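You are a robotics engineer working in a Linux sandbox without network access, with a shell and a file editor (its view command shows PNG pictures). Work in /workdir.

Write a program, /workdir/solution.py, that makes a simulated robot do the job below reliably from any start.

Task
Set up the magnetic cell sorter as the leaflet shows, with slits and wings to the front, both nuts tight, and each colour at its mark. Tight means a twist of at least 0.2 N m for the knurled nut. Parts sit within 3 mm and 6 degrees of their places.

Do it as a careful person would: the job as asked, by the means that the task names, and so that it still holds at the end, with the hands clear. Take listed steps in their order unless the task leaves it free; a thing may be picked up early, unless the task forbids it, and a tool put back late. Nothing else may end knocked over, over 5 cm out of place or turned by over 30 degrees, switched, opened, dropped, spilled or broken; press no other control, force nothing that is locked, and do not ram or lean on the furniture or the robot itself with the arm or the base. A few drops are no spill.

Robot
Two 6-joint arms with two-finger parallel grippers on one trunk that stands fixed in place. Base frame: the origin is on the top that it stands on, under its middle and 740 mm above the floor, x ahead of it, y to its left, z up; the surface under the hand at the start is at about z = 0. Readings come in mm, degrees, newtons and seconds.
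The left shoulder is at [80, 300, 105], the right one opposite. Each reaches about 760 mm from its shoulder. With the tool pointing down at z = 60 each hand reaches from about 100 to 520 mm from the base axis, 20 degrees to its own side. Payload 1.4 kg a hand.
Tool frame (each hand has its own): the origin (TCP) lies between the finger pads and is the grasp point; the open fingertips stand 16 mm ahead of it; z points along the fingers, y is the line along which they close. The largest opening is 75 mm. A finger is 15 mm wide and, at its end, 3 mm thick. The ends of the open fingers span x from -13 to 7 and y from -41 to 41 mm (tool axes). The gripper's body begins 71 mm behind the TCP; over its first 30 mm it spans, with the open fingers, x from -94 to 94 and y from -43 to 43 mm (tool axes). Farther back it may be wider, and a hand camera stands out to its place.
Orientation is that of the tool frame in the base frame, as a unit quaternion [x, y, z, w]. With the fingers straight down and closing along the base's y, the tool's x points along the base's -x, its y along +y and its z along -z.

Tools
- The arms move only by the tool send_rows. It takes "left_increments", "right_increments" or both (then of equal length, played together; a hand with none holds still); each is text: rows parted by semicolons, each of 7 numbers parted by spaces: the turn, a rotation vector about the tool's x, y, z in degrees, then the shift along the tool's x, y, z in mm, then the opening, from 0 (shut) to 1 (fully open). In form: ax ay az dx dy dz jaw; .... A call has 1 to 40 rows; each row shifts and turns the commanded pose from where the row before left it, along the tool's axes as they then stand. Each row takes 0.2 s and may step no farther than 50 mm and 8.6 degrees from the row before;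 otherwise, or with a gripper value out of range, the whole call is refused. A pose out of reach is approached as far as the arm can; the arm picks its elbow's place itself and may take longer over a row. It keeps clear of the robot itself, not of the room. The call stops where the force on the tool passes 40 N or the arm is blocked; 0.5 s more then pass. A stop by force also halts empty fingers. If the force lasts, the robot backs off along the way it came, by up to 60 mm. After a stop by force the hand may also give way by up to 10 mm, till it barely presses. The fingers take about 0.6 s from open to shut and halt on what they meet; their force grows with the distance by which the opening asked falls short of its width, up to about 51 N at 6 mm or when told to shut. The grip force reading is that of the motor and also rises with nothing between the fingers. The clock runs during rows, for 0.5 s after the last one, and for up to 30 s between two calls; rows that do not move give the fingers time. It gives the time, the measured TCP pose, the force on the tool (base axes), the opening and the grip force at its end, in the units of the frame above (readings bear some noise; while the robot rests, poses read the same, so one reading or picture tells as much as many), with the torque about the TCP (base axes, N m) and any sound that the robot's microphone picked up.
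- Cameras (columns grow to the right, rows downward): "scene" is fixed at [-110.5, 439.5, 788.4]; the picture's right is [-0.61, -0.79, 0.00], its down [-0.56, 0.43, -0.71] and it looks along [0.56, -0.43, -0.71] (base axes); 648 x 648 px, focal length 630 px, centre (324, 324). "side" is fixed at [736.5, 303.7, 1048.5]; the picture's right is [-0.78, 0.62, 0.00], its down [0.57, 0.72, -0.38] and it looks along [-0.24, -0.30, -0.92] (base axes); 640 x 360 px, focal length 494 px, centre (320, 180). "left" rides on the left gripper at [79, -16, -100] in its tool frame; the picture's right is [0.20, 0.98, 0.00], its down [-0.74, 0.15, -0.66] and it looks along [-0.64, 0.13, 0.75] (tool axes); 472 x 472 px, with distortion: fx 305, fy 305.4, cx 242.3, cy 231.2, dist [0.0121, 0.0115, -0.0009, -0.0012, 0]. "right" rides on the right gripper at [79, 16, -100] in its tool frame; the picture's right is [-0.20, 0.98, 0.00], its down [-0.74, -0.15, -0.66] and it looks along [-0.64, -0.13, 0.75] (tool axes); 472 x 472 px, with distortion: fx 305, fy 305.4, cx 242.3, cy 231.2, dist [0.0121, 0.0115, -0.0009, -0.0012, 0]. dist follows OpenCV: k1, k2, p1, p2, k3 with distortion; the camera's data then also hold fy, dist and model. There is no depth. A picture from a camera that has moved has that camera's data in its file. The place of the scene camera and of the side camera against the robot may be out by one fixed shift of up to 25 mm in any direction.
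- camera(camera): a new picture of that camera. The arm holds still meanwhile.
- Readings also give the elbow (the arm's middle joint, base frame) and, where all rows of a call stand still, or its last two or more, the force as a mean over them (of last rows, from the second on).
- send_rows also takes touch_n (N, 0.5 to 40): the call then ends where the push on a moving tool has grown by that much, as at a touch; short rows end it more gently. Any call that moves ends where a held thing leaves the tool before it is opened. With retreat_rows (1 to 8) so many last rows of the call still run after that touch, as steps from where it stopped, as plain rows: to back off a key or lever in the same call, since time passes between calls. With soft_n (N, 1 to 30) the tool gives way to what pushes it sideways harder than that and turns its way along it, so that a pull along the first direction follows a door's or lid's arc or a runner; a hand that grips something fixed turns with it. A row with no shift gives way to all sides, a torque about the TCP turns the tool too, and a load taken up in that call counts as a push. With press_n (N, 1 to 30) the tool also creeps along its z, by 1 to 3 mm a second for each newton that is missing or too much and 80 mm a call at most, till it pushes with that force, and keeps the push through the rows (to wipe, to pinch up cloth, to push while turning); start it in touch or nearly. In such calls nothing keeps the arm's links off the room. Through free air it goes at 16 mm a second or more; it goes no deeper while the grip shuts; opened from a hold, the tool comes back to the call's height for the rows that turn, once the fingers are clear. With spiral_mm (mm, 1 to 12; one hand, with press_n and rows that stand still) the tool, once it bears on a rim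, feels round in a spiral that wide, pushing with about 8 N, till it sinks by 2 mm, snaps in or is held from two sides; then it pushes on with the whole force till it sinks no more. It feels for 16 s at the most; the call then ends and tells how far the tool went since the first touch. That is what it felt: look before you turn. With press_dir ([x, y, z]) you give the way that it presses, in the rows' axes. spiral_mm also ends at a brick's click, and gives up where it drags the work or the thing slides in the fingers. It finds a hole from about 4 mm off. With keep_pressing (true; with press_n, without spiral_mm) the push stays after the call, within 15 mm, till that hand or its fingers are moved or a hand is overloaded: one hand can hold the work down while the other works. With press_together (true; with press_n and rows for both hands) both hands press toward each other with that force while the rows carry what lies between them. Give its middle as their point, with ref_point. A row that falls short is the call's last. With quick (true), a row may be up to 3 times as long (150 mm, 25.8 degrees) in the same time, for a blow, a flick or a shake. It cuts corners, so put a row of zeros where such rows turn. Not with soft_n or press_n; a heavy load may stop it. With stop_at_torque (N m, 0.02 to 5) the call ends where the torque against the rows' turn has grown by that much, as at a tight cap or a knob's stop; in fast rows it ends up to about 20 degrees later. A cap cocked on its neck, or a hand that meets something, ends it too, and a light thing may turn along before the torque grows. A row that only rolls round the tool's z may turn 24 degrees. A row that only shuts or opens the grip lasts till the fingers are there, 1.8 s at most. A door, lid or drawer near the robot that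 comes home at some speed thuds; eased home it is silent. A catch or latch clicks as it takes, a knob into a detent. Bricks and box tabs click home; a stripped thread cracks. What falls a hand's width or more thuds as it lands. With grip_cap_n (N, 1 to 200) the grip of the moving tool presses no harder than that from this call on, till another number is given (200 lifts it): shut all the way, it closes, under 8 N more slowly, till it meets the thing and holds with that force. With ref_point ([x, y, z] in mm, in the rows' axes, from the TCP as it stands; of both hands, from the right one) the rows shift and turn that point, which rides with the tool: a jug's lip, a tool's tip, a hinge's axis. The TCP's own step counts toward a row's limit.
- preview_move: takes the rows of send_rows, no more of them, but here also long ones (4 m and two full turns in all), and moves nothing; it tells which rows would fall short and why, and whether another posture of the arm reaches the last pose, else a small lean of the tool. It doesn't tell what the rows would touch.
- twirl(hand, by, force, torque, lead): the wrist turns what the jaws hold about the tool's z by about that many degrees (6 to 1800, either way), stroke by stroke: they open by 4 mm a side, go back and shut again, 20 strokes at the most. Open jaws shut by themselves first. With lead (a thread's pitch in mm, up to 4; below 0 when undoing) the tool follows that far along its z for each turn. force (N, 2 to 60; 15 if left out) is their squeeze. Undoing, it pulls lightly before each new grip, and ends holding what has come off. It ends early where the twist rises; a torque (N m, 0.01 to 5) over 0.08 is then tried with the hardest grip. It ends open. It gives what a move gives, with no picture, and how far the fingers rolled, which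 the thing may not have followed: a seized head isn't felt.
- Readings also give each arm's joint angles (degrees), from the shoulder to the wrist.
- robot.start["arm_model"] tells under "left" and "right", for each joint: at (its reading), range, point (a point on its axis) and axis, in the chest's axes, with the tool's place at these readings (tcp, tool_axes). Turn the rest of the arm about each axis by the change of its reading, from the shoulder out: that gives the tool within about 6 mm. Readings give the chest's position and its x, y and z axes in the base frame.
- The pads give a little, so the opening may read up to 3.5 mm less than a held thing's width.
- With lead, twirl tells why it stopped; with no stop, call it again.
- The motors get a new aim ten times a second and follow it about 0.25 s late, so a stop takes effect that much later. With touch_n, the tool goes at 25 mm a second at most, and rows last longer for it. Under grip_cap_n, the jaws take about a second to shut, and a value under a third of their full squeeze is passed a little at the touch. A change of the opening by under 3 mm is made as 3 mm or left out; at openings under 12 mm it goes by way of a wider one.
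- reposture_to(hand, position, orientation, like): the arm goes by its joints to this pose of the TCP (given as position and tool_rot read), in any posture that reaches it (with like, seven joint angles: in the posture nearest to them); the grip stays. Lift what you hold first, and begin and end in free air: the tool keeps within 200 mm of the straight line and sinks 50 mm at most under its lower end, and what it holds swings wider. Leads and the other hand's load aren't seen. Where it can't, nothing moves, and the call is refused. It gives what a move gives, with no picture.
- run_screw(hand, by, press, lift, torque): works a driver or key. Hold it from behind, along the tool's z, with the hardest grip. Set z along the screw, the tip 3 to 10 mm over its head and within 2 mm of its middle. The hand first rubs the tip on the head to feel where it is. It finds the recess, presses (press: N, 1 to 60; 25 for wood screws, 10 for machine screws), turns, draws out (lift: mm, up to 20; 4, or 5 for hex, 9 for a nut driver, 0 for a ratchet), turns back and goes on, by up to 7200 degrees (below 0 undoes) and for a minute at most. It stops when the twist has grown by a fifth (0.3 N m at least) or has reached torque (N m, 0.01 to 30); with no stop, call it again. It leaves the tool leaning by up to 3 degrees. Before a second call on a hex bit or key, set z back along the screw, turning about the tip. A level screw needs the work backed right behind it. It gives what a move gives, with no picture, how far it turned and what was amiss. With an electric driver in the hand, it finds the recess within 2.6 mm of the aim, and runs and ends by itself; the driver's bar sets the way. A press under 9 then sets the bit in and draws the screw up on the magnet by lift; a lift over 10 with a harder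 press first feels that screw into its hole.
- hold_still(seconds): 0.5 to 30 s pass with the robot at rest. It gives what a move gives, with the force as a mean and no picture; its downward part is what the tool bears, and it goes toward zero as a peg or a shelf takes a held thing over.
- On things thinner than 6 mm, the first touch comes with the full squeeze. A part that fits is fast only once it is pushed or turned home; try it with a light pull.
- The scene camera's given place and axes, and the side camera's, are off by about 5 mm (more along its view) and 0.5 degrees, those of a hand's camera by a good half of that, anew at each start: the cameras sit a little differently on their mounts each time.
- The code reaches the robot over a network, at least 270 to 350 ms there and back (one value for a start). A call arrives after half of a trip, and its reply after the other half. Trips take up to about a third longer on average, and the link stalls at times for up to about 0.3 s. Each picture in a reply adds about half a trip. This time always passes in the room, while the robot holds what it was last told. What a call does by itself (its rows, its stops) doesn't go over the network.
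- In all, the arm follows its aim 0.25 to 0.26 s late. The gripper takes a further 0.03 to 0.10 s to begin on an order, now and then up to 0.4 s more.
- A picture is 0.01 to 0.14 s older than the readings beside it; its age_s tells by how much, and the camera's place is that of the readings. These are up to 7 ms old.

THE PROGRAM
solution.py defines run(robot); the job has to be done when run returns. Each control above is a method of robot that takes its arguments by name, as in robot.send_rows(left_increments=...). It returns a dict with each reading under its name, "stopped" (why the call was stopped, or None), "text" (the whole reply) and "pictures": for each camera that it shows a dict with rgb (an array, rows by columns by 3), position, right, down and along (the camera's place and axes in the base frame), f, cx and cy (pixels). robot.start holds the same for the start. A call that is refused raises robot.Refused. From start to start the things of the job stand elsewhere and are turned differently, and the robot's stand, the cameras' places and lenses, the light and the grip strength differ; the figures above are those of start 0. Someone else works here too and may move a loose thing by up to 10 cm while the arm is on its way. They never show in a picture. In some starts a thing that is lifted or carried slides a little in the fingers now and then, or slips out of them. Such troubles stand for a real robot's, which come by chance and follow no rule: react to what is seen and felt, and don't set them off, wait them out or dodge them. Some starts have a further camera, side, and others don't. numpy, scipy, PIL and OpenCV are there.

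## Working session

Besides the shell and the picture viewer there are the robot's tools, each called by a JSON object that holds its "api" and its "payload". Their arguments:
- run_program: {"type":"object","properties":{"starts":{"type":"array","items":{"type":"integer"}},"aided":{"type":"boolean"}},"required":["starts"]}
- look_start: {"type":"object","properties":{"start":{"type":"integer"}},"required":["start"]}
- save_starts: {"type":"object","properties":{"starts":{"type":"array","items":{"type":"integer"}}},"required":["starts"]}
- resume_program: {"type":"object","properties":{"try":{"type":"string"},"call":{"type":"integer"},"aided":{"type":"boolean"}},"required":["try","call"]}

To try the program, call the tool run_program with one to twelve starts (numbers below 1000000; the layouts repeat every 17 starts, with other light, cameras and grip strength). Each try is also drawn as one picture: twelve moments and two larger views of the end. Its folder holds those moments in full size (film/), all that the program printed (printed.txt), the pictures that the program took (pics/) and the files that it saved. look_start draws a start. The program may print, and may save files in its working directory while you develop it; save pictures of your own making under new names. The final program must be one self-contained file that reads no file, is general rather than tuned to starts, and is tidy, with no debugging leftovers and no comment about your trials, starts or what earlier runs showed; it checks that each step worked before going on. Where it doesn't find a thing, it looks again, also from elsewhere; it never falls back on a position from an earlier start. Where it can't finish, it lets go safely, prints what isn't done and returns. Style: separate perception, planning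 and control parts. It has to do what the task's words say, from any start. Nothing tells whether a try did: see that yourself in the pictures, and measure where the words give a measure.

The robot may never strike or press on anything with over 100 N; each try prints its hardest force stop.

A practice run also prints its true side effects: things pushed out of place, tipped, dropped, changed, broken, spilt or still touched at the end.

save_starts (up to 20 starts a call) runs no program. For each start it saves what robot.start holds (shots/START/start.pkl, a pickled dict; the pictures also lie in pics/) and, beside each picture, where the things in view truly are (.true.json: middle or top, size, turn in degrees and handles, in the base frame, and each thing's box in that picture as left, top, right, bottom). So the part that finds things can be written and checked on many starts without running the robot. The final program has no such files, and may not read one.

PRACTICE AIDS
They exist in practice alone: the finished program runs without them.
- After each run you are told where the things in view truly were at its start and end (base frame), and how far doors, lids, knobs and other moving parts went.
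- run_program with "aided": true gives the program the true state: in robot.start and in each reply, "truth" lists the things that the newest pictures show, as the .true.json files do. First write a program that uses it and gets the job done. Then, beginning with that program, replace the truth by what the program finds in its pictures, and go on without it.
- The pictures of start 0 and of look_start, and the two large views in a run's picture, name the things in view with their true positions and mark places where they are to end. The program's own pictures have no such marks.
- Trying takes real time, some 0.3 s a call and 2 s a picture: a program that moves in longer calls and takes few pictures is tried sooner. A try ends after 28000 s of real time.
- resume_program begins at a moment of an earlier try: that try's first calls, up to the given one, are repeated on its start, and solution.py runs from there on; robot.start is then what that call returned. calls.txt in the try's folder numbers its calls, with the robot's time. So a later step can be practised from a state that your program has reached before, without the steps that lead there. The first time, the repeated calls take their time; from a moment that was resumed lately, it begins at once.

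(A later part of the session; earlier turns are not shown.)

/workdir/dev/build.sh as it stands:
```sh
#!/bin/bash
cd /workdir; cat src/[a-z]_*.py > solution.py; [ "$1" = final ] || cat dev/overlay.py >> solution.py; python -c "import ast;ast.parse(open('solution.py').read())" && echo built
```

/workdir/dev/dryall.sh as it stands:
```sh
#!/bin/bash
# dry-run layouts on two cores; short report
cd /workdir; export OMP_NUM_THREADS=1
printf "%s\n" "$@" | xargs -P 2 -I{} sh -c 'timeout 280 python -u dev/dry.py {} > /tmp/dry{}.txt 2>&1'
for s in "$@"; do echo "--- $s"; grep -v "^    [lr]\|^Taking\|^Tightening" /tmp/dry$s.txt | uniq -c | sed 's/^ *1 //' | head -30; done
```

```bash
cd /workdir && diff -r src /tmp/src_034; awk 'length>130 {print FILENAME": "FNR": "length}' src/*.py
```

```text
diff -r src/o_handle.py /tmp/src_034/o_handle.py
296c296
<             for ends, allowed in (((first, last), 1.3), ((last, first), -np.inf), ((first, last), 2.1)):
---
>             for ends in ((first, last), (last, first), (first, last)):
298,299c298
<                 off = nut.pose()[:3, 3] - apply(world.stand.pose(), seat[:3, 3])
<                 if off[2] + 0.5 * max(np.hypot(*off[:2]) - 2.0, 0.0) < allowed:
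---
>                 if ends[1] == last and nut.pose()[2, 3] < top[2] + 2.1:
diff -r src/p_job.py /tmp/src_034/p_job.py
27,33c27,30
<         """The (kind, index) of the seats that are not done; a row is filled without gaps, the farthest seat first."""
<         def rank(slot):
<             (kind, index), stand = slot, self.world.stand
<             place = planar(apply(stand.pose(), seat_on_stand(*slot)[:3, 3])) if stand.known else 0.0
<             alone = not any(self.occupant((kind, index + step)) for step in (-1, 0, 1))
<             distance = min(abs(place - arm.root()) for arm in self.world.arms.values())
<             return ORDER.index(kind), self.put_off[slot], alone, -distance
---
>         """The (kind, index) of the seats that are not done; of one kind, those farthest from the arms come first."""
>         def distance(slot):
>             place = planar(apply(self.world.stand.pose(), seat_on_stand(*slot)[:3, 3]))
>             return min(abs(place - arm.root()) for arm in self.world.arms.values())
37c34
<         return sorted(slots, key=rank)
---
>         return sorted(slots, key=lambda s: (ORDER.index(s[0]), self.put_off[s], -distance(s) if self.world.stand.known else 0))
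src/e_world.py: 346: 144
src/e_world.py: 510: 135
src/f_find.py: 204: 131
src/f_find.py: 255: 134
src/i_rake.py: 103: 131
src/i_rake.py: 125: 131
src/j_stand.py: 49: 132
src/j_stand.py: 61: 135
src/j_stand.py: 121: 137
src/j_stand.py: 135: 132
src/j_stand.py: 169: 133
src/j_stand.py: 204: 140
src/j_stand.py: 251: 137
src/n_move.py: 101: 139
src/n_move.py: 182: 145
src/p_job.py: 128: 132
src/p_job.py: 131: 132
```

```bash
cd /workdir && dev/build.sh && time dev/dryall.sh 0 1 2 3 4 5
```

```text
built
--- 0
Drawing the rack nearer.
Drawing the nut nearer.
Moving the stand.
Trouble: the load does not follow the hand.
Moving the stand.
Trouble: the load does not follow the hand.
Moving the stand.
Trouble: the load does not follow the hand.
Laying the bar down for another grip.
   stroke right 136.0 tilt 47
   stroke left 136.0 tilt 44
      2 Trouble: no strainer can be brought to its seat.
   !! room -0.1
Trouble: no strainer can be brought to its seat.
   !! room -10.3
Trouble: no strainer can be brought to its seat.
Laying the yellow strainer down for another grip.
The sorter is set up.
== layout 0 robot time 1118 cpu 51
--- 1
Drawing the bar nearer.
Drawing the nut nearer.
Moving the stand.
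Trouble: the load does not follow the hand.
Moving the stand.
Trouble: the load does not follow the hand.
Moving the stand.
Trouble: the load does not follow the hand.
Moving the stand.
Trouble: the load does not follow the hand.
Laying the rack down for another grip.
Laying the bar down for another grip.
   stroke right 128.0 tilt 44
Laying the nut down for another grip.
   stroke right 120.0 tilt 20
Laying the column down for another grip.
Laying the yellow strainer down for another grip.
The sorter is set up.
== layout 1 robot time 1186 cpu 26
--- 2
Drawing the bar nearer.
Setting the rack aside.
Moving the stand.
Trouble: the load does not follow the hand.
Moving the stand.
Trouble: the load does not follow the hand.
Moving the stand.
Trouble: the load does not follow the hand.
Moving the stand.
Trouble: the load does not follow the hand.
Laying the bar down for another grip.
Laying the nut down for another grip.
   stroke left 96.0 tilt 47
   stroke right 128.0 tilt 40
The sorter is set up.
== layout 2 robot time 1148 cpu 25
--- 3
Drawing the bar nearer.
Drawing the nut nearer.
Setting the orange strainer aside.
Moving the stand.
Trouble: the load does not follow the hand.
Moving the stand.
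Trouble: the load does not follow the hand.
Moving the stand.
Trouble: the load does not follow the hand.
Moving the stand.
Trouble: the load does not follow the hand.
Moving the stand.
Trouble: the load does not follow the hand.
Laying the bar down for another grip.
   stroke left 128.0 tilt 47
   stroke right 136.0 tilt 35
The sorter is set up.
== layout 3 robot time 1125 cpu 29
--- 4
Drawing the bar nearer.
   !! room -3.5
   !! room -1.6
Moving the stand.
Trouble: the load does not follow the hand.
Moving the stand.
Trouble: the load does not follow the hand.
Moving the stand.
Trouble: the load does not follow the hand.
Moving the stand.
Trouble: the load does not follow the hand.
Moving the stand.
Trouble: the load does not follow the hand.
Moving the stand.
Trouble: the load does not follow the hand.
Moving the stand.
Trouble: the load does not follow the hand.
   stroke right 96.0 tilt 35
Drawing the nut nearer.
   stroke right 124.0 tilt 30
The sorter is set up.
== layout 4 robot time 1171 cpu 26
--- 5
Drawing the bar nearer.
Drawing the nut nearer.
   !! room -0.1
Setting the orange strainer aside.
Moving the stand.
Trouble: the load does not follow the hand.
Moving the stand.
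Trouble: the load does not follow the hand.
Moving the stand.
Trouble: the load does not follow the hand.
Laying the rack down for another grip.
      2 Laying the bar down for another grip.
   stroke left 128.0 tilt 47
Laying the nut down for another grip.
   stroke left 128.0 tilt 25
      2 Laying the column down for another grip.
The sorter is set up.
== layout 5 robot time 1237 cpu 29
real	1m47.900s
user	3m1.755s
sys	0m5.581s
```

```bash
cd /workdir && cat src/a_kin.py src/b_shape.py src/c_parts.py
```

```text
from collections import Counter
from contextlib import contextmanager
from functools import cached_property, lru_cache
from itertools import product
from typing import NamedTuple

import cv2
import numpy as np
from scipy.ndimage import map_coordinates, maximum_filter, maximum_filter1d
from scipy.optimize import linear_sum_assignment
from scipy.sparse.csgraph import dijkstra
from scipy.spatial import ConvexHull
from scipy.spatial.transform import Rotation as Rot

UP = np.array([0.0, 0.0, 1.0])
ERECT = 0.9     # an axis that rises more than this stands upright
HANDS = ("left", "right")


# ---------------------------------------------------------------- geometry

def other_than(hand):
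    return HANDS[hand == "left"]


def unit(v):
    v = np.asarray(v, float)
    return v / np.linalg.norm(v, axis=-1, keepdims=True)


def wrap(deg):
    return (deg + 180.0) % 360.0 - 180.0


def axis_rot(axis, deg):
    """Rotation matrices about the coordinate axis 0, 1 or 2."""
    a = np.radians(np.asarray(deg, float))
    i, j = (axis + 1) % 3, (axis + 2) % 3
    R = np.zeros(a.shape + (3, 3))
    R[..., axis, axis] = 1.0
    R[..., i, i] = R[..., j, j] = np.cos(a)
    R[..., j, i] = np.sin(a)
    R[..., i, j] = -np.sin(a)
    return R


def pose(R=None, p=(0.0, 0.0, 0.0)):
    """Homogeneous transforms; broadcasts over leading axes."""
    R = np.eye(3) if R is None else np.asarray(R, float)
    p = np.asarray(p, float)
    T = np.zeros(np.broadcast_shapes(R.shape[:-2], p.shape[:-1]) + (4, 4))
    T[..., :3, :3] = R
    T[..., :3, 3] = p
    T[..., 3, 3] = 1.0
    return T


def flat_pose(x, y, yaw, z=0.0):
    return pose(axis_rot(2, yaw), (x, y, z))


def inv(T):
    Rt = np.swapaxes(T[..., :3, :3], -1, -2)
    return pose(Rt, -(Rt @ T[..., :3, 3:])[..., 0])


def apply(T, pts):
    return np.asarray(pts, float) @ T[:3, :3].T + T[:3, 3]


def carry(T, pts):
    """A list of points under each of many transforms."""
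    return pts @ np.swapaxes(T[..., :3, :3], -1, -2) + T[..., None, :3, 3]


def shifted(T, d):
    T = np.array(T, float)
    T[..., :3, 3] += d
    return T


def rotvec(R):
    return np.degrees(cv2.Rodrigues(np.ascontiguousarray(R[:3, :3]))[0].ravel())


def from_rotvec(deg):
    return cv2.Rodrigues(np.radians(np.asarray(deg, float)))[0]


def twist(v):
    return pose(from_rotvec(v[3:]), v[:3])


def untwist(T):
    return np.concatenate([T[:3, 3], rotvec(T)])


def adjoint(T):
    """Carries a small motion (mm, degrees) from the frame T to the frame that T is given in."""
    A = np.zeros((6, 6))
    A[:3, :3] = A[3:, 3:] = T[:3, :3]
    x, y, z = np.radians(T[:3, 3])
    A[:3, 3:] = np.array([[0, -z, y], [z, 0, -x], [-y, x, 0]]) @ T[:3, :3]
    return A


def yaw_of(T):
    return float(np.degrees(np.arctan2(T[1, 0] - T[0, 1], T[0, 0] + T[1, 1])))


def read_pose(reply, hand):
    return pose(Rot.from_quat(reply[hand + "_tool_rot"]).as_matrix(), reply[hand + "_position"])


def tool_rot(heading, tilt):
    """Tool axes with level jaws, the fingers leaning from straight down toward the heading."""
    return axis_rot(2, heading) @ axis_rot(1, 180.0 - np.asarray(tilt, float))


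def blend(A, B, s):
    return pose(A[:3, :3] @ from_rotvec(s * rotvec(A[:3, :3].T @ B[:3, :3])),
                (1 - s) * A[:3, 3] + s * B[:3, 3])


def planar(P):
    """Places on the table are also written as complex numbers, and turns as those of length one."""
    return P[..., 0] + 1j * P[..., 1]


def spatial(place, z=0.0):
    return np.stack(np.broadcast_arrays(np.real(place), np.imag(place), z), -1)


def lying_at(place, turn):
    return pose(axis_rot(2, np.angle(turn, deg=True)), spatial(place))


# -------------------------------------------------------------- kinematics

class Kinematics:
    """One arm. Joints: swing, shoulder, elbow, pitch, yaw, roll, in degrees as read."""

    SHOULDER_OUT, UPPER, FORE, FORE_BEND = 20.0, 264.03, 252.24, 13.76
    WRIST, HAND, CRANK = 74.0, 166.3, 44.0
    LOW = np.array([-148.0, -88.0, 30.0, -88.0, 20.0, -118.0])
    HIGH = np.array([173.0, 118.0, 172.0, 88.0, 160.0, 118.0])
    STRETCH = np.array([0.0, 0.0, 8.0, 0.0, 0.0, 0.0])      # how much straighter the elbow may be for coarse work

    def __init__(self, hand):
        self.sign = 1.0 if hand == "right" else -1.0
        self.root = np.array([60.0, -300.0 * self.sign, 105.0])

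    def chain(self, q):
        """Shoulder, elbow, pitch joint and yaw joint as points, and the tool pose."""
        q = np.asarray(q, float)
        swing = axis_rot(2, self.sign * q[..., 0])
        shoulder = self.root + self.SHOULDER_OUT * swing[..., :, 0]
        elbow = shoulder + self.UPPER * (swing @ axis_rot(1, q[..., 1]))[..., :, 2]
        pitch = elbow + self.FORE * (swing @ axis_rot(1, q[..., 1] + q[..., 2] - self.FORE_BEND))[..., :, 2]
        R = swing @ axis_rot(1, q[..., 1] + q[..., 2] + q[..., 3])
        yaw = pitch + self.WRIST * R[..., :, 2]
        R = R @ axis_rot(0, self.sign * (q[..., 4] - 90.0)) @ axis_rot(2, self.sign * q[..., 5])
        return shoulder, elbow, pitch, yaw, pose(R, yaw + self.HAND * R[..., :, 2] + self.CRANK * R[..., :, 0])

    def forward(self, q):
        return self.chain(q)[4]

    def axes(self, q):
        """A point on each joint's axis, the axes' directions, and the tool pose."""
        shoulder, elbow, pitch, yaw, T = self.chain(q)
        level = axis_rot(2, self.sign * q[0])[:, 1]
        across = np.cross(level, (yaw - pitch) / self.WRIST)
        return (np.array([self.root, shoulder, elbow, pitch, yaw, yaw]),
                np.array([self.sign * UP, level, level, level, self.sign * across, self.sign * T[:3, 2]]), T)

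    def gravity(self, q, load=0.0):
        """Torque of the arm's weight and of a load (kg) about each joint, in N m."""
        at, along, T = self.axes(q)
        middles = np.array([(at[1] + at[2]) / 2, (at[2] + at[3]) / 2, (at[3] + 3 * at[4]) / 4,
                            apply(T, (-40.0, 0.0, -106.0)), T[:3, 3]])
        borne = np.array([1.47, 0.98, 0.47, 1.0, load]) * (np.array([1, 2, 3, 5, 5]) >= np.arange(6)[:, None])
        lever = borne @ middles - borne.sum(1)[:, None] * at
        return 9.81e-3 * (lever[:, 0] * along[:, 1] - lever[:, 1] * along[:, 0])

    def inverse(self, T):
        """Joint angles, and the least room in degrees to a limit (negative: out of reach)."""
        R = T[..., :3, :3]
        w = T[..., :3, 3] - self.HAND * R[..., :, 2] - self.CRANK * R[..., :, 0] - self.root
        swing = np.degrees(np.arctan2(w[..., 1], w[..., 0]))
        L = axis_rot(2, -swing) @ R
        total = np.degrees(np.arctan2(L[..., 0, 2], L[..., 2, 2]))
        total = np.where(total < -45.0, total + 360.0, total)
        yaw = -np.degrees(np.arcsin(np.clip(L[..., 1, 2], -1, 1)))
        roll = np.degrees(np.arctan2(L[..., 1, 0], L[..., 1, 1]))
        r = np.hypot(w[..., 0], w[..., 1]) - self.SHOULDER_OUT - self.WRIST * np.sin(np.radians(total))
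        h = w[..., 2] - self.WRIST * np.cos(np.radians(total))
        d = np.hypot(r, h)
        bend = np.arccos(np.clip((d * d - self.UPPER ** 2 - self.FORE ** 2) / (2 * self.UPPER * self.FORE), -1, 1))
        shoulder = np.degrees(np.arctan2(r, h) - np.arctan2(self.FORE * np.sin(bend), self.UPPER + self.FORE * np.cos(bend)))
        elbow = np.degrees(bend) + self.FORE_BEND
        q = np.stack([self.sign * swing, shoulder, elbow, total - shoulder - elbow,
                      90.0 + self.sign * yaw, self.sign * roll], -1)
        return q, self.room(q)

    def room(self, q):
        return np.minimum(q - self.LOW, self.HIGH - q).min(-1)

    RADII = np.array([50, 55, 42, 42, 42, 42, 50, 45, 40, 40, 40, 40, 42, 38, 42, 33, 33, 48, 48, 30, 22, 22.0])
    STATIC, LIMB, WRIST_ON = slice(0, 6), slice(2, 17), slice(13, None)

    def spheres(self, q):
        """Middles of the spheres (of RADII) that cover the arm from its foot to its fingers, and the tool pose."""
        shoulder, elbow, pitch, yaw, T = self.chain(q)
        level = axis_rot(2, self.sign * np.asarray(q)[..., 0])[..., :, 1]
        bend = elbow + 0.057 * (pitch - elbow) + 0.231 * np.cross(pitch - elbow, level)
        motor = yaw + 68.0 * np.cross(yaw - pitch, level) / self.WRIST
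        hand = np.array([(-44, 0, -135), (-44, 0, -100), (-41, -32, -72), (-41, 32, -72), (-12, 0, -20),
                         (35, 9 * self.sign, -121), (86, 17.5 * self.sign, -108)], float)
        points = ([shoulder * (1, 1, 0.35)] + [shoulder + s * (elbow - shoulder) for s in np.linspace(0, 1, 6)]
                  + [bend + s * (pitch - bend) for s in np.linspace(0, 1, 6)] + [yaw, motor])
        return np.concatenate([np.stack(points, -2), carry(T, hand)], -2), T


# ------------------------------------------------------------ shape models

TONES = {
    "red": (1.0, -0.5, -0.5), "purple": (0.3, -1.0, 0.7), "green": (-0.6, 1.0, -0.4),
    "blue": (-0.9, -0.1, 1.0), "orange": (1.0, -0.1, -0.9), "yellow": (0.6, 0.4, -1.0),
    "brass": (0.7, 0.3, -1.0), "dark": (-0.33, -0.34, -0.33), "light": (0.33, 0.34, 0.33),
    "any": (0.0, 0.0, 0.0),
}


class Shape:
    """Solids for hiding and clearance, and the outlines that a camera sees of them.

    An outline point is a row of: place, tangent, outward direction, tone of the inner side, weight.
    """

    STEP = 2.5

    def __init__(self):
        self.hulls, self.drums, self.cones, self.solids = [], [], [], []
        self.corners, self._ball = np.zeros((0, 3)), None
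        self.points, self.front, self.back = np.zeros((0, 13)), np.zeros((0, 3)), np.zeros((0, 3))

    def _add(self, P, along, out, tone, weight, front, back):
        n = len(P)
        full = lambda v: np.broadcast_to(np.asarray(v, float), (n, 3))
        rows = np.hstack([P, full(along), full(out), full(TONES[tone]), np.full((n, 1), weight)])
        self.points = np.vstack([self.points, rows])
        self.front = np.vstack([self.front, full(front)])
        self.back = np.vstack([self.back, full(back)])

    def line(self, a, b, out, tone, front=(0, 0, 0), back=(0, 0, 0), weight=1.0, trim=1.2):
        """An edge that shows while the face `front` looks at the camera and the face `back` does not."""
        a, b = np.array(a, float), np.array(b, float)
        length = np.linalg.norm(b - a)
        s = np.linspace(trim, length - trim, max(2, int(length / self.STEP)))[:, None]
        self._add(a + s * (b - a) / length, (b - a) / length, out, tone, weight, front, back)

    def patch(self, lo, hi, z, tone, weight=1.0, sides="xXyY"):
        (x0, y0), (x1, y1) = lo, hi
        for side, a, b, out in (("y", (x0, y0), (x1, y0), (0, -1, 0)), ("Y", (x0, y1), (x1, y1), (0, 1, 0)),
                                ("x", (x0, y0), (x0, y1), (-1, 0, 0)), ("X", (x1, y0), (x1, y1), (1, 0, 0))):
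            if side in sides:
                self.line((*a, z), (*b, z), out, tone, front=UP, weight=weight)

    def ring(self, x, y, z, r, tone, weight=1.0, front=UP, back=None, out=None):
        """A level circle; `front`, `back` and `out` may be "wall" for the outward radial direction."""
        a = np.linspace(0, 2 * np.pi, max(12, int(4 * np.pi * r / self.STEP)), endpoint=False)
        radial = np.stack([np.cos(a), np.sin(a), 0 * a], 1)
        pick = lambda v, default: radial if isinstance(v, str) else default if v is None else v
        self._add(radial * r + (x, y, z), np.cross(UP, radial), pick(out, radial), tone, weight,
                  pick(front, (0, 0, 0)), pick(back, (0, 0, 0)))

    def hull(self, corners):
        """A convex solid."""
        self.hulls.append(self._solid(corners))

    def _solid(self, corners):
        planes = np.unique(ConvexHull(corners).equations.round(4), axis=0)
        self.solids.append((np.array(corners, float), planes))
        self.corners = np.vstack([self.corners, corners])
        return planes

    def box(self, lo, hi, tone=None, weight=1.0, foot=1.0, trim=1.2):
        ends = np.array([lo, hi], float)
        self.hull([(x, y, z) for x in ends[:, 0] for y in ends[:, 1] for z in ends[:, 2]])
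        if tone is None:
            return
        for k in range(3):
            i, j = (k + 1) % 3, (k + 2) % 3
            for si in (0, 1):
                for sj in (0, 1):
                    a, b = ends.copy()
                    a[i] = b[i] = ends[si, i]
                    a[j] = b[j] = ends[sj, j]
                    ni, nj = np.eye(3)[i] * (2 * si - 1), np.eye(3)[j] * (2 * sj - 1)
                    w = weight * (foot if min(ni[2], nj[2]) < 0 else 1.0)
                    if w > 0:
                        self.line(a, b, ni + nj, tone, ni, nj, w, trim)
                        self.line(a, b, ni + nj, tone, nj, ni, w, trim)

    def drum(self, x, y, z0, z1, r, tone=None, weight=1.0, top=1.0, foot=1.0):
        """An upright cylinder."""
        self.drums.append((x, y, z0, z1, r))
        self._solid([(x + 1.03 * r * np.cos(a), y + 1.03 * r * np.sin(a), z)
                     for a in np.radians(np.arange(0, 360, 30)) for z in (z0, z1)])
        if tone is None:
            return
        self.cones.append((x, y, z0, z1, r, TONES[tone], weight))
        for z, face, w in ((z1, UP, top), (z0, -UP, foot)):
            if w > 0:
                self.ring(x, y, z, r, tone, weight * w, front=face, back="wall")
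                self.ring(x, y, z, r, tone, weight * w, front="wall", back=face, out=face)

    def ball(self):
        """Middle and radius of a sphere round the solids."""
        if self._ball is None:
            middle = (self.corners.min(0) + self.corners.max(0)) / 2
            self._ball = middle, np.linalg.norm(self.corners - middle, axis=1).max()
        return self._ball

    def tipped(self, tilt):
        """The pose in which the shape, turned over by this angle, rests on the table with its middle over the origin."""
        R = axis_rot(1, tilt)
        return pose(R, -R @ self.ball()[0] * (1, 1, 0) - (self.corners @ R[2]).min() * UP)

    def skin(self, spacing):
        """Points on the solids' surfaces, about this far apart."""
        found = []
        for corners, _ in self.solids:
            for a, b, c in corners[ConvexHull(corners).simplices]:
                n = int(2 * max(np.linalg.norm(b - a), np.linalg.norm(c - a), np.linalg.norm(c - b)) / spacing) + 1
                i, j = np.nonzero(np.add.outer(np.arange(n + 1), np.arange(n + 1)) <= n)
                found.append(a + np.outer(i, b - a) / n + np.outer(j, c - a) / n)
        points = np.vstack([self.corners] + found)
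        return points[np.unique((points / spacing).round(), axis=0, return_index=True)[1]]

    def outline(self, eye):
        """The outline points that face a camera at `eye`, in the shape's frame."""
        view = eye - self.points[:, :3]
        dist = np.linalg.norm(view, axis=1)
        shown = ((view * self.front).sum(1) > 0.06 * dist) | ~self.front.any(1)
        rows = [self.points[shown & ((view * self.back).sum(1) <= 0)]]
        for x, y, z0, z1, r, tone, weight in self.cones:
            d = np.hypot(eye[0] - x, eye[1] - y)
            if d < 2 * r:
                continue
            z = np.linspace(z0 + 1, z1 - 1, max(3, int((z1 - z0) / self.STEP)))
            for side in (-1, 1):
                a = np.arctan2(eye[1] - y, eye[0] - x) + side * np.arccos(r / d)
                out = np.array([np.cos(a), np.sin(a), 0.0])
                row = np.tile([x + r * out[0], y + r * out[1], 0, *UP, *out, *tone, weight], (len(z), 1))
                row[:, 2] = z
                rows.append(row)
        return np.vstack(rows)

    def hides(self, eye, P, grow=0.0):
        """Which of the points lie behind the shape's solids, seen from `eye`."""
        d = P - eye
        d = np.where(np.abs(d) < 1e-9, 1e-9, d)
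        hidden = np.zeros(len(P), bool)
        for planes in self.hulls:
            rate = d @ planes[:, :3].T
            t = (grow - planes[:, 3] - planes[:, :3] @ eye) / np.where(np.abs(rate) < 1e-9, 1e-9, rate)
            hidden |= np.where(rate <= -1e-9, t, 0).max(1) < np.where(rate > -1e-9, t, 1).min(1).clip(max=1)
        a = d[:, 0] ** 2 + d[:, 1] ** 2
        for x, y, z0, z1, r in self.drums:
            b = (d[:, 0] * (x - eye[0]) + d[:, 1] * (y - eye[1])) / a
            q = b * b - ((x - eye[0]) ** 2 + (y - eye[1]) ** 2 - (r + grow) ** 2) / a
            half = np.sqrt(np.maximum(q, 0))
            t0, t1 = (z0 - grow - eye[2]) / d[:, 2], (z1 + grow - eye[2]) / d[:, 2]
            near, far = np.maximum(b - half, np.minimum(t0, t1)), np.minimum(b + half, np.maximum(t0, t1))
            hidden |= (q > 0) & (near < far) & (near < 1) & (far > 0)
        return hidden

    def distance(self, P):
        """Distance of points from the solids, negative inside."""
        best = np.full(P.shape[:-1], np.inf)
        for planes in self.hulls:
            best = np.minimum(best, (P @ planes[:, :3].T + planes[:, 3]).max(-1))
        for x, y, z0, z1, r in self.drums:
            a, b = np.hypot(P[..., 0] - x, P[..., 1] - y) - r, np.maximum(z0 - P[..., 2], P[..., 2] - z1)
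            best = np.minimum(best, np.hypot(np.maximum(a, 0), np.maximum(b, 0)) + np.minimum(np.maximum(a, b), 0))
        return best


# ------------------------------------------------------ the sorter's parts
# Each part's frame has its origin in the middle of its underside, z up and the front toward -y.

COLOURS = ("green", "orange", "blue", "yellow")
BEAMS = {"rack": "red", "bar": "purple"}
PITCH, HOLDER_PITCH = 40.0, 44.0
HOLDER_FLOOR = {"tube": 4.0, "column": 5.0}
BASE_TOP, FRAME_TOP, SEAT_Y = 12.0, 18.4, -2.5
BAR_HOLE_Y, BAR_SLOT_Y = 10.0, -3.0
POST_X, POST_Y, POST_SHOULDER, POST_TOP = 98.0, 10.4, 112.0, 154.0
RACK_TOP, BAR_TOP, NUT_TOP, TUBE_TOP, COLUMN_TOP, STRAINER_TOP = 36.0, 30.0, 16.0, 75.0, 94.0, 28.0
COLUMN_NECK, STRAINER_NECK, TUBE_SEAT, NUT_START = 45.0, 11.3, 5.5, 148.7
COLUMN_FACET = 36.0         # a column's barrel has ten flats; one pair faces its front and back


def slot_x(index, pitch=PITCH):
    return (index - 1.5) * pitch


def holder_slot(kind, index):
    """Where a tube or a column stands in its holder."""
    return pose(p=(slot_x(index, HOLDER_PITCH), 0, HOLDER_FLOOR[kind]))


def stand_shape(order=COLOURS):
    s = Shape()
    s.order = order
    s.box((-117.3, -56.7, 0), (117.3, 56.7, BASE_TOP), "dark", foot=0)
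    for i, colour in enumerate(order):
        s.patch((slot_x(i) - 12.3, -48.1), (slot_x(i) + 12.3, -33.5), BASE_TOP + 0.2, colour)
    for x in (-POST_X, POST_X):
        s.drum(x, POST_Y, BASE_TOP, POST_SHOULDER, 6.9, "any", 0.5, top=0.6, foot=0)
        s.drum(x, POST_Y, POST_SHOULDER, POST_TOP, 3.9, "any", 0.5, top=0, foot=0)
    s.patch((-83.8, -26.1), (83.8, 21.2), FRAME_TOP, "light", 0.5)
    s.patch((-79.8, -22.1), (79.8, 17.2), FRAME_TOP, "dark", 0.5)
    return s


def rack_shape():
    s = Shape()
    s.box((-78.1, -18.6, 0), (78.1, 18.6, RACK_TOP), BEAMS["rack"], trim=3)
    for i in range(4):
        s.ring(slot_x(i), 0, RACK_TOP, 6.4, "dark")
    return s


def bar_shape():
    s = Shape()
    s.box((-111.2, -17.3, 0), (111.2, 17.3, BAR_TOP), BEAMS["bar"])
    for x in (-POST_X, POST_X):
        s.ring(x, BAR_HOLE_Y, BAR_TOP, 4.3, "dark")
    for i in range(4):
        s.patch((slot_x(i) - 4.5, BAR_SLOT_Y - 4.5), (slot_x(i) + 4.5, BAR_SLOT_Y + 4.5), BAR_TOP, "dark", sides="xXY")
    return s


def nut_shape():
    s = Shape()
    s.drum(0, 0, 5.0, NUT_TOP, 12.7, "brass")
    s.drum(0, 0, 0, 5.0, 8.5, "brass", 0.4, top=0)
    s.ring(0, 0, NUT_TOP, 4.0, "dark")
    return s


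def tube_shape(colour):
    s = Shape()
    s.drum(0, 0, 41.6, 69.3, 5.9, colour, top=0)
    s.ring(0, 0, 69.3, 5.9, colour, front="wall", out=UP)
    s.drum(0, 0, 0, TUBE_TOP, 5.4)
    return s


def column_shape():
    s = Shape()
    s.drum(0, 0, COLUMN_NECK, COLUMN_TOP - 1.5, 7.8, "any", 0.6, top=0, foot=0.5)
    s.drum(0, 0, COLUMN_TOP - 1.5, COLUMN_TOP, 8.8)
    s.ring(0, 0, COLUMN_TOP - 1.5, 8.8, "dark", 0.6, front="wall", back=-UP, out=-UP)
    s.ring(0, 0, COLUMN_TOP, 8.8, "any", 0.4, front=UP, back="wall")
    s.drum(0, 0, 12.0, COLUMN_NECK, 3.85, "dark", top=0, foot=0)
    s.drum(0, 0, 0.0, 6.0, 1.15, "dark", top=0, foot=0)
    s.hull([(x, y, z) for x in (-1.4, 1.4) for y, z in ((0, 11), (0, COLUMN_NECK), (-19.8, COLUMN_NECK), (-19.8, 23))])
    for side in (-1, 1):
        flank, end = (side, 0, 0), (0, -1, 0)
        for front, back in ((flank, end), (end, flank)):
            s.line((1.4 * side, -19.8, 23), (1.4 * side, -19.8, COLUMN_NECK), (side, -1, 0), "any", front, back, 0.6)
    return s


def strainer_shape(colour):
    s = Shape()
    s.drum(0, 0, STRAINER_NECK, STRAINER_TOP, 10.8, colour, foot=0.5)
    s.drum(0, 0, 0, STRAINER_NECK, 5.1, colour, 0.5, top=0)
    return s


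def holder_shape(y0, y1, top, holes=False):
    s = Shape()
    s.box((-87.8, y0, 0), (87.8, y1, top))
    s.patch((-87.8, y0), (87.8, y1), top, "light")
    for i in range(4 if holes else 0):
        s.ring(slot_x(i, HOLDER_PITCH), 0, top, 6.5, "dark", 2.0)
    return s


def on_leaflet(x, up):
    """A place on the leaflet's face, from its distances along and up that face."""
    return np.array([x, 0.5 * up, 2.5 + 0.866 * up])


def leaflet_shape():
    s = Shape()
    s.STEP = 7.0
    s.hull([(x, y, z) for x in (-209, 209) for y, z in ((0, 0), (0, 2.4), (150.5, 263), (191, 0))])
    face, up, along = np.array([0, -0.866, 0.5]), np.array([0, 0.5, 0.866]), np.array([1.0, 0, 0])
    for (x0, u0), (x1, u1), tone, weight in (((-209, 0), (209, 301), "light", 0.7), ((72, 15), (193, 77), "dark", 2.0)):
        for a, b, out in (((x0, u0), (x1, u0), -up), ((x0, u1), (x1, u1), up),
                          ((x0, u0), (x0, u1), -along), ((x1, u0), (x1, u1), along)):
            s.line(on_leaflet(*a), on_leaflet(*b), out, tone, front=face, weight=weight)
    return s


# ------------------------------------------------------- the robot's shape

@lru_cache(maxsize=None)
def gripper_shape(width):
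    """The gripper's solids and its fingers' outline, in the tool frame."""
    s = Shape()
    s.STEP = 1.5
    knuckle = [(6, 0, -12), (-31, 0, -12), (6, 7.7, -12), (-31, 7.7, -12)]
    tip = knuckle + [(6, 0, 15.3), (-7.5, 0, 15.3), (6, 3, 15.3), (-7.5, 3, 15.3)]
    root = knuckle + [(7, 23, -48), (9, 25, -70), (9, 3, -70), (-87, 3, -70), (-87, 25, -70)]
    for side in (-1, 1):
        at = lambda *points: (np.array(points, float) + (0, width / 2, 0)) * (1, side, 1)
        out = np.array([0.0, side, 0.0])
        s.hull(at(*tip))
        s.hull(at(*root))
        s.line(*at((5.58, 2.84, 15.13), (5.49, 7.66, -11.75)), out, "dark", trim=2)
        s.line(*at((5.49, 7.66, -11.75), (5.95, 21.13, -45)), out, "dark", trim=4)
        s.line(*at((-7.03, -0.28, 15.13), (-57.6, 2.64, -42)), -out, "dark", trim=4)
        s.line(*at((5.58, 0.9, 15.13), (5.58, 1.8, 15.13)), UP, "dark", weight=3, trim=0)
    s.box((-87, -max(45, width / 2 + 33), -90), (5, max(45, width / 2 + 33), -62))
    s.drum(-44, 0, -166, -90, 31)
    return s


@lru_cache(maxsize=None)
def trunk_shape():
    s = Shape()
    s.drum(0, 0, 0, 45, 60)
    s.box((-160, -45, 0), (40, 45, 700))
    for y in (-300, 300):
        s.box((22, y - 102, 0), (98, y + 102, 6))
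    return s


def limb_shape(kin, q):
    """The arm from its foot to the wrist, generously."""
    shoulder, elbow, pitch, yaw, T = kin.chain(q)
    joints = [kin.root * (1, 1, 0), shoulder, elbow, pitch, yaw, apply(T, (-kin.CRANK, 0, -130))]
    ball = 48.0 * unit([(x, y, z) for x in (-1, 0, 1) for y in (-1, 0, 1) for z in (-1, 0, 1) if (x + y + z) % 2])
    s = Shape()
    for a, b in zip(joints, joints[1:]):
        s.hull(np.vstack([a + ball, b + ball]))
    return s
```

```bash
cd /workdir && cat src/j_stand.py && cat dev/dry.py | head -120
```

```text
# ------------------------------------------- planning: a good place for the stand

ORDER = ("rack", "tube", "bar", "nut", "column", "strainer")
SEATS = {"rack": 1, "tube": 4, "bar": 1, "nut": 2, "column": 4, "strainer": 4}
POSTS = np.array([-POST_X, POST_X]) + 1j * POST_Y


def built(world, T, kind):
    """(shape, pose) of the stand at T and of all that sits on it before a kind of part is due."""
    shapes = {thing.kind: thing.shape for thing in world.things}
    return [(world.stand.shape, T)] + [(shapes[earlier], T @ seat_on_stand(earlier, i))
                                       for earlier in ORDER[:ORDER.index(kind)] for i in range(SEATS[earlier])]


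def turned_about(place, grip, headings):
    """Tool poses that hold an upright part at a place with a grip, for each heading of the fingers."""
    return pose(axis_rot(2, headings + 90.0 - np.angle(planar(grip[:3, 1]), deg=True)), place) @ grip


def longest_stroke(arm, place, grip, room=None, heights=(-7.0, 18.0)):
    """The headings at which the longest clockwise stroke on a nut begins and ends."""
    headings = np.angle(planar(place) - arm.root(), deg=True) + np.arange(112.0, -113.0, -4.0)
    tools = turned_about(place, grip, headings)
    q, slack = arm.kin.inverse(inv(arm.foot) @ np.stack([shifted(tools, (0, 0, z)) for z in heights]))
    ok = slack.min(0) > 6.0
    if room is not None and ok.any():
        ok[ok] = room.clearance(arm.hand, q[0, ok], 38.0, alone=True) > 2.0
    ends = np.flatnonzero(np.diff(np.concatenate([[0], ok, [0]]))).reshape(-1, 2)
    first, last = max(ends, key=lambda run: run[1] - run[0], default=(0, 1))
    return headings[first], headings[last - 1]


class Fitness:
    """How hard it is to fit all parts, for any pose of the stand. It is tabled by each seat's distance and turn."""

    RADII, TURNS, WORST = np.arange(180.0, 700.0, 20.0), np.arange(0.0, 361.0, 12.0), 80.0
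    SAMPLES = {"rack": ((0,), 1.0), "tube": ((0, 3), 1.0), "bar": ((0,), 2.0), "nut": ((0, 1), 1.0),
               "column": ((0, 3), 1.0), "strainer": ((0, 3), 1.0)}

    def __init__(self, world):
        self.world, self.tables = world, {}
        movable = [thing for thing in world.things if thing.kind in ("stand", *ORDER) and thing.kind != "column"]
        rooms = {column: Room(world, [column, *movable]) for column in world.columns if column.known}
        for hand, arm in world.arms.items():
            for kind in ORDER:
                thing = next(t for t in world.things if t.kind == kind)
                grips = self.between_posts(hand) if kind == "rack" else grips_for(thing, np.eye(4), (0, -40, 40), TILTS[TILTS >= 0])
                turns = self.TURNS if kind in ("rack", "bar", "column") else np.zeros(1)
                seats = shifted(lying_at(arm.root() + self.RADII[:, None], np.exp(1j * np.radians(turns))),
                                seat_on_stand(kind)[2, 3] * UP)
                if kind == "column":
                    taking = np.array([rate(arm, kind, column.pose(), grips, lift_for(column), room, True)[0]
                                       for column, room in rooms.items()] or [0.0])
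                    grips = grips.cheapest(np.minimum(taking, taking.min(0) + 4.0).mean(0), 160)[0]
                if kind == "nut":
                    arcs = [max(np.subtract(*longest_stroke(arm, T[0, :3, 3], grip)) for grip in grips.poses) for T in seats]
                    cost = 400.0 / (np.array(arcs)[:, None] + 1.0)
                else:
                    cost = (rate(arm, kind, seats, grips, rise_for(kind), turning=thing.small)[0] + grips.cost).min(-1, initial=np.inf)
                cost = np.broadcast_to(np.minimum(cost, self.WORST), (len(self.RADII), len(self.TURNS)))
                self.tables[hand, kind] = 0.7 * cost + 0.3 * maximum_filter(cost, 3, mode=("nearest", "wrap"))

    def between_posts(self, hand):
        """The grips on the rack with which the hand fits between the stand's posts."""
        grips, (points, girth) = grips_for(self.world.rack, np.eye(4)), hand_points(hand, 47)
        tools = np.stack([shifted(seat_on_stand("rack") @ grips.poses, (0, 0, z)) for z in (0, rise_for("rack"))])
        gap = (self.world.stand.shape.distance(carry(tools, points)) - girth).min((0, 2))
        return grips.cheapest(np.where(gap > 4.0, 8.0 / np.maximum(gap, 4.0), np.inf), 90)[0]

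    def __call__(self, place, turn):
        total = 0.0
        for kind, (indices, weight) in self.SAMPLES.items():
            for index in indices:
                seat, costs = place + turn * planar(seat_on_stand(kind, index)[:3, 3]), []
                for hand, arm in self.world.arms.items():
                    out = seat - arm.root()
                    at = [(np.abs(out) - self.RADII[0]) / 20.0, np.angle(turn / out, deg=True) % 360.0 / 12.0]
                    costs.append(map_coordinates(self.tables[hand, kind], at, order=1, cval=self.WORST))
                total = total + weight * np.min(costs, 0)
        return total


class Tow(NamedTuple):
    """A pull on one post of the stand: the tool's poses, and the stand's poses that they bring along."""
    hand: str
    post: complex
    tools: np.ndarray
    track: np.ndarray


class Shift(NamedTuple):
    """The pulls that bring the stand to a pose, and the loose parts that must be moved first."""
    needed: bool
    tows: list
    goal: np.ndarray
    in_the_way: list


class StandPlanner:
    """Searches for up to three straight pulls on the stand's posts that bring it where the job can be done."""

    STEP, STEPS, GYRATION, MARGIN, BERTH, RUIN = 20.0, 11, 90.0, 16.0, 50.0, 120.0
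    WAYS = np.exp(2j * np.pi * np.arange(16) / 16)
    RIM = np.concatenate([np.linspace(a, b, n, endpoint=False) for a, b, n in (
        (-117 - 57j, 117 - 57j, 9), (117 - 57j, 117 + 57j, 5), (117 + 57j, -117 + 57j, 9), (-117 + 57j, -117 - 57j, 5))])
    GRIPS = np.array([(62, 58), (72, 50), (85, 42), (98, 28)], float)
    WALLS = {"rack": 18.0, "tube": 48.0, "bar": 93.0, "nut": 142.0, "column": 175.0, "strainer": 205.0}
    NODE = np.dtype([("place", complex), ("turn", complex), ("cost", float), ("touched", int), ("barred", int),
                     ("free", int), ("parent", int), ("post", complex), ("way", complex), ("steps", int)])

    def __init__(self, world, fitness):
        self.world, self.fitness, T = world, fitness, world.stand.pose()
        self.parts = [t for t in world.known() if t.kind in ORDER and not t.seated]
        self.loose = [t for t in self.parts if t.parent is None]
        self.room = Room(world, [world.stand, *self.loose])
        self.nodes = np.array([(planar(T[:3, 3]), planar(T[:3, 0]), 0, 0, 0, 0, -1, 0, 0, 0)], self.NODE)
        bare = Room(world, [world.stand, *self.parts])
        self.accesses = [self.access(part, bare) for part in self.parts]
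        self.prices = np.array([self.RUIN if part not in self.loose else 6.0 if part.kind == "strainer" else 4.0 for part in self.parts])
        self.note_barred(self.nodes)
        self.chart()
        self.grow()

    def access(self, part, room):
        """Spheres that cover the arm, for each of a few ways to take a part; None if there is no way at all."""
        ways, T = [], part.pose()
        grips = grips_for(part, T)
        for arm in self.world.arms.values():
            cost, turn = rate(arm, part.kind, T, grips, lift_for(part), room, True)
            chosen = []
            for k in np.argsort(cost + grips.cost)[:(cost + grips.cost < 14.0).sum()]:
                tool = T @ symmetries(part.kind)[turn[k]] @ grips.poses[k]
                if len(chosen) < 3 and all(np.linalg.norm(apply(tool, (0, 0, -150)) - apply(B, (0, 0, -150))) > 50 for B in chosen):
                    chosen.append(tool)
            ways += [(arm, np.stack([tool, shifted(tool, (0, 0, 20))])) for tool in chosen]
        pull = None if ways or part not in self.loose else Raker(self.world, part, room).best()
        ways += [(self.world.arms[pull.hand], pull.tools[[0, -1]])] if pull else []
        return np.array([apply(arm.foot, arm.kin.spheres(arm.kin.inverse(inv(arm.foot) @ tools)[0])[0])
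                         for arm, tools in ways]) if ways else None

    def note_barred(self, nodes):
        """Note for each pose of the stand, as bits, the parts that it keeps the arms from and those free so far."""
        nodes["barred"] = 0
        for i, (part, balls) in enumerate(zip(self.parts, self.accesses)):
            if balls is not None:
                low = balls[..., 2].min((0, 1)) < 255.0
                z, radii = balls[..., low, 2], Kinematics.RADII[low]
                flat = planar(balls[..., low, :])
                near = np.flatnonzero(np.abs(nodes["place"][:, None] - flat.ravel()).min(1) < 200.0)
                at = (flat - nodes["place"][near, None, None, None]) / nodes["turn"][near, None, None, None]
                x, y = np.abs(at.real), at.imag
                gaps = [np.maximum(np.hypot(dx.clip(0), dy.clip(0)), dz) for dx, dy, dz in (
                    (x - 117, np.abs(y) - 57, z - 14), (x - 105, np.abs(y) - 18, z - self.WALLS[part.kind]),
                    (np.abs(x - POST_X) - 6, np.abs(y - POST_Y) - 6, z - POST_TOP))]
                nodes["barred"][near] |= (np.min(gaps, 0) < radii + 6.0).any((2, 3)).all(1) << i
        nodes["free"] |= ~nodes["barred"]

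    def price(self, bits, free):
        """What it costs to get these parts out of the way."""
        bits, free = (a[:, None] >> np.arange(len(self.parts)) & 1 for a in (bits, free))
        return (bits * np.where(free, self.prices, self.RUIN)).sum(1)

    def cells(self, nodes):
        return self.room.cell(spatial(nodes["place"][:, None] + nodes["turn"][:, None] * self.RIM))

    def chart(self):
        """Maps of how far the stand's rim is from what must stay, of where it may be, and of the loose parts that it would touch."""
        def apart(taken):
            return cv2.distanceTransform((~taken).astype(np.uint8), cv2.DIST_L2, 3) * Room.CELL

        def too_near(distance):
            return distance < min(self.MARGIN, distance[self.cells(self.nodes)].min() - 2.5)

        grid = spatial(planar(np.moveaxis(np.indices(Room.CELLS), 0, -1) * Room.CELL + Room.CORNER))
        self.leeway = apart(self.room.height > 0) - apart(self.room.height <= 0)
        self.open = ~too_near(self.leeway) & ~too_near(self.world.inland(grid) + self.MARGIN + 8.0)
        self.touches = np.zeros(Room.CELLS, int)
        for i, part in enumerate(self.parts):
            if part in self.loose:
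                taken = np.zeros(Room.CELLS, bool)
                taken[self.room.cell(apply(part.pose(), part.shape.skin(5.0)))] = True
                self.touches |= too_near(apart(taken) - 4.0) << i

    def grow(self):
        roots, first = np.array([arm.root() for arm in self.world.arms.values()]), 0
        for _ in range(3):
            parent, post, way = (a.ravel() for a in np.meshgrid(np.arange(first, len(self.nodes)), POSTS, self.WAYS))
            front, first = self.nodes[parent], len(self.nodes)
            front["parent"], front["post"], front["way"], front["steps"] = parent, post, way, 0
            front["cost"] += 2.0
            reach, found = np.ones((len(front), 2), bool), [self.nodes[:0]]
            for step in range(self.STEPS + 1):
                distance = np.abs((front["place"] + front["turn"] * front["post"])[:, None] - roots)
                reach &= (distance > 270.0) & (distance < 690.0)
                cells = self.cells(front)
                front["touched"] |= np.bitwise_or.reduce(self.touches[cells], 1)
                leeway = self.leeway[cells].min(1)
                front["cost"] += np.clip(1.0 - leeway / self.BERTH, 0.0, 1.0) * (1.5 if step else 0.0)
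                alive = reach.any(1) & self.open[cells].all(1) & (step < 2 or leeway > 3.0)
                front, reach = front[alive], reach[alive]
                found.append(front[front["steps"] > 1])
                front["place"], front["turn"] = towed(front["place"], front["turn"], front["post"], self.STEP * front["way"], self.GYRATION)
                front["steps"] += 1
                front["cost"] += 0.1
            found = np.concatenate(found)
            found["cost"] += self.price(found["touched"] & ~self.nodes["touched"][found["parent"]], found["free"])
            nodes = np.concatenate([self.nodes, found])
            cell = np.stack([nodes["place"].real / 25.0, nodes["place"].imag / 25.0, np.angle(nodes["turn"], deg=True) / 12.0])
            stuck = self.price(np.full(len(nodes), -1), self.nodes["free"][nodes["parent"].clip(0)]) // self.RUIN
            rank = np.argsort(nodes["cost"])
            keep = rank[np.unique((np.array([1e6, 1e3, 1.0]) @ cell.round() + 1e9 * stuck)[rank], return_index=True)[1]]
            found = nodes[keep[keep >= first]]
            self.note_barred(found)
            self.nodes = np.concatenate([self.nodes, found])

    def tow(self, node):
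        """How a hand can make the pull that leads to a node, or None."""
        start = self.nodes[node["parent"]]
        states = [(start["place"], start["turn"])]
        for _ in range(node["steps"]):
            states.append(towed(*states[-1], node["post"], self.STEP * node["way"], self.GYRATION))
        place, turn = np.array(states).T
        track, post, best = lying_at(place, turn), place + turn * node["post"], (np.inf, None)
        grip, swerve, share = (a.reshape(-1, 1) for a in np.meshgrid(np.arange(4), np.arange(-60, 61, 15), (1.0, 0.5, 0.0)))
        some = np.linspace(0, len(post) - 1, 4).round().astype(int)
        for hand, arm in self.world.arms.items():
            out, (z, tilt) = post - arm.root(), np.moveaxis(self.GRIPS[grip], -1, 0)
            slip = np.angle(turn / turn[0] * out[0] / out, deg=True)
            tools = pose(tool_rot(np.angle(out, deg=True) + swerve + share * slip, tilt), spatial(post, z))
            checked = np.concatenate([tools[:, some], tools[:, [0, -1]] @ pose(p=(0, 0, -55.0))], 1)
            q, slack = arm.kin.inverse(inv(arm.foot) @ checked)
            fit = np.flatnonzero(slack.min(1) > 6.0)
            if len(fit):
                balls = carry(inv(track[[*some, 0, -1]]) @ arm.foot, arm.kin.spheres(q[fit])[0])
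                own = np.delete(self.world.stand.shape.distance(balls) - arm.kin.RADII, (16, 17, 18, 19), -1).min((1, 2))
                gap = np.minimum(self.room.clearance(hand, q[fit], 40.0, alone=True).min(1), own)
                cost = (np.where(gap > 8.0, 30.0 / np.maximum(gap, 8.0), np.inf) + 15.0 / slack[fit].min(1) + z[fit, 0] / 40.0
                        + (swerve[fit, 0] / 60.0) ** 2 + (1.0 - share[fit, 0]) * np.abs(slip[-1]) / 40.0)
                best = min(best, (cost.min(), Tow(hand, node["post"], tools[fit[cost.argmin()]], track)), key=lambda r: r[0])
        return best[1]

    def workable(self, T):
        """Whether the hands have room at the outer seats of the stand at a pose."""
        for kinds, stage in ((("rack", "tube", "bar"), "rack"), (("nut", "column", "strainer"), "nut")):
            room = Room(self.world, [self.world.stand, *self.loose], built(self.world, T, stage))
            for part in {part.kind: part for part in self.parts if part.kind in kinds}.values():
                grips = grips_for(part, np.eye(4), tilts=TILTS[5::2] if part.small else TILTS)
                for index in Fitness.SAMPLES[part.kind][0]:
                    if not any(rate(arm, part.kind, T @ seat_on_stand(part.kind, index), grips, rise_for(part.kind), room)[0].min() < 9.0
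                               for arm in self.world.arms.values()):
                        return False
        return True

    def best(self):
        """The best shift of the stand; it may be none."""
        nodes = self.nodes
        score = (nodes["cost"] + self.fitness(nodes["place"], nodes["turn"])
                 + self.price(nodes["barred"] & ~nodes["touched"], nodes["free"]))
        tows, cramped = {}, []
        for k in np.argsort(score)[:400]:
            chain, node = [k], nodes[k]
            while nodes[chain[0]]["parent"] >= 0:
                chain.insert(0, nodes[chain[0]]["parent"])
            if any(abs(node["place"] - other["place"]) + 100.0 * abs(node["turn"] - other["turn"]) < 45.0 for other in cramped):
                continue
            for index in chain[1:]:
                if index not in tows:
                    tows[index] = self.tow(nodes[index])
                if tows[index] is None:
                    break
            else:
                goal = lying_at(node["place"], node["turn"])
                if len(cramped) > 12 or self.workable(goal):
                    bits = (node["touched"] | node["barred"]) & nodes[0]["free"]
                    return Shift(not 0.0 <= score[0] - score[k] < 20.0, [tows[i] for i in chain[1:]], goal,
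                                 [part for i, part in enumerate(self.parts) if bits >> i & 1 and part in self.loose])
                cramped.append(node)
        return Shift(False, [], self.world.stand.pose(), [])
"""kinematic dry run of the job logic on mapped layouts: python dev/dry.py 0 1 2"""
exec(open('/workdir/dev/off.py').read())
class FakeRobot:
    class Refused(Exception): pass
class FakeDriver(Driver):
    def __init__(s,w):
        s.world,s.robot=w,FakeRobot();s.lost={h:False for h in HANDS};s.opening={h:75. for h in HANDS};s.force={};s.sag={h:np.zeros(6) for h in HANDS}
        s.reply={h+'_torque':(0,0,.6) for h in HANDS};s.aim={h:np.eye(4) for h in HANDS};s.time=0;s.minroom=99
    def follow(s,h,corners,pace=42,**k):
        a=s.world.arms[h];C=np.vstack([a.true_joints(),corners]);s.time+=1.2+.2*np.linalg.norm(np.diff(a.kin.forward(C)[:,:3,3],axis=0),axis=1).sum()/pace
        r=a.kin.room(C[1:]).min()
        if r<0: print('   !! room %.1f'%r)
        a.q=a.reading_for(C[-1]);a.q=a.q+C[-1]-a.true_joints()
        if not s.world.held_by(h) and s.opening[h]>0: a.width=s.opening[h]
    def learn_sag(s,h): pass
    def allows(s,h,p): return True
    def settle(s,*a,**k): s.time+=3;return True
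    def relax(s,h): s.time+=1
    def jaws(s,h,o,f=None): s.opening[h]=o;s.world.arms[h].width=o;s.time+=2;return o
def fake_look(s,cam):
    v=type('V',(),{})();v.verdict={t:True for t in s.world.things};v.T=s.world.cameras[cam].camera()[0];s.drive.time+=.5;return v
def fake_shut(s,h,width,force): s.drive.opening[h]=0;s.world.arms[h].width=width
def fake_locate(s,t,near=None,guesses=()): n=len(next(s.tour(t.middle())));return True
_swing=Tightener.swing
def fake_swing(s,h,place,grip,a,b,pace=42):
    _swing(s,h,place,grip,a,b,pace);n=s.handler.touched
    if n.parent is s.world.stand and b<a: n.local=shifted(n.local,-UP*(a-b)/360*1.25)
_tight=Tightener.tighten
def fake_tighten(s,n,seat):
    b=best_stroke(s.world,n);print('   stroke',b[0],b[2]-b[3],'tilt %.0f'%np.degrees(np.arccos(-b[1][2,2])));_tight(s,n,seat)
_pick=Handler.pick
def fake_pick(s,h,t,g):
    T=t.pose()@g;print('   ',h,t.middle()[:2].round(),'tilt %.0f'%np.degrees(np.arccos(np.clip(-T[2,2],-1,1))));_pick(s,h,t,g)
Scout.look,Handler.shut,Scout.locate,Tightener.swing,Tightener.tighten,Handler.pick=fake_look,fake_shut,fake_locate,fake_swing,fake_tighten,fake_pick
_lower=Handler.lower
def fake_lower(s,h,t,p,d):
    _lower(s,h,t,p,d);s.mover.line(h,[p@inv(t.local)]);return True
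Handler.lower=fake_lower
_travel=Mover.travel
def fake_travel(s,h,q):
    ok=_travel(s,h,q)
    if not ok:
        w=s.world;R=Room(w);a=w.arms[h];wd=max(a.width,s.drive.opening[h]);c=s.cargo(h)
        print('   no way',h,a.true_joints().round(),q.round(),'other',w.arms[other_than(h)].q.round(),'gaps %.1f %.1f'%(R.clearance(h,a.true_joints(),wd,c),R.clearance(h,q,wd,c)),'\n     from',why(w,R,h,a.true_joints(),wd),'\n     to',why(w,R,h,q,wd))
        cv2.imwrite('/tmp/noway.png',plan_img(w))
    return ok
Mover.travel=fake_travel
def dry(s,w=None):
    w=w or mapped(s)
    for t in w.things: t.origin=None
    for a in w.arms.values(): a.width=75.
    job=Job.__new__(Job);W,D=World,Driver
    globals().update(World=lambda st:w,Driver=type('D',(),dict(__new__=lambda c,r,w:FakeDriver(w),SLOW=12.,CREEP=4.,FAST=42.)))
    job.__init__(type('R',(),dict(start=None,Refused=FakeRobot.Refused))());globals().update(World=W,Driver=D)
    job.surveyed=True;job.setbacks=(Trouble,)
    ims=[plan_img(w)];t0=time.time();_f=job.fetch
    def fetch(slot):
        if len(ims)==1: ims.append(plan_img(w))
        _f(slot)
    job.fetch=fetch;globals()['JOB']=job;job.work();job.finish();print('== layout',s,'robot time %.0f'%job.drive.time,'cpu %.0f'%(time.time()-t0));return ims
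if __name__=='__main__':
    for s in sys.argv[1:]:
        ims=dry(int(s));cv2.imwrite(f'/tmp/dry{s}.png',np.hstack(ims))
```

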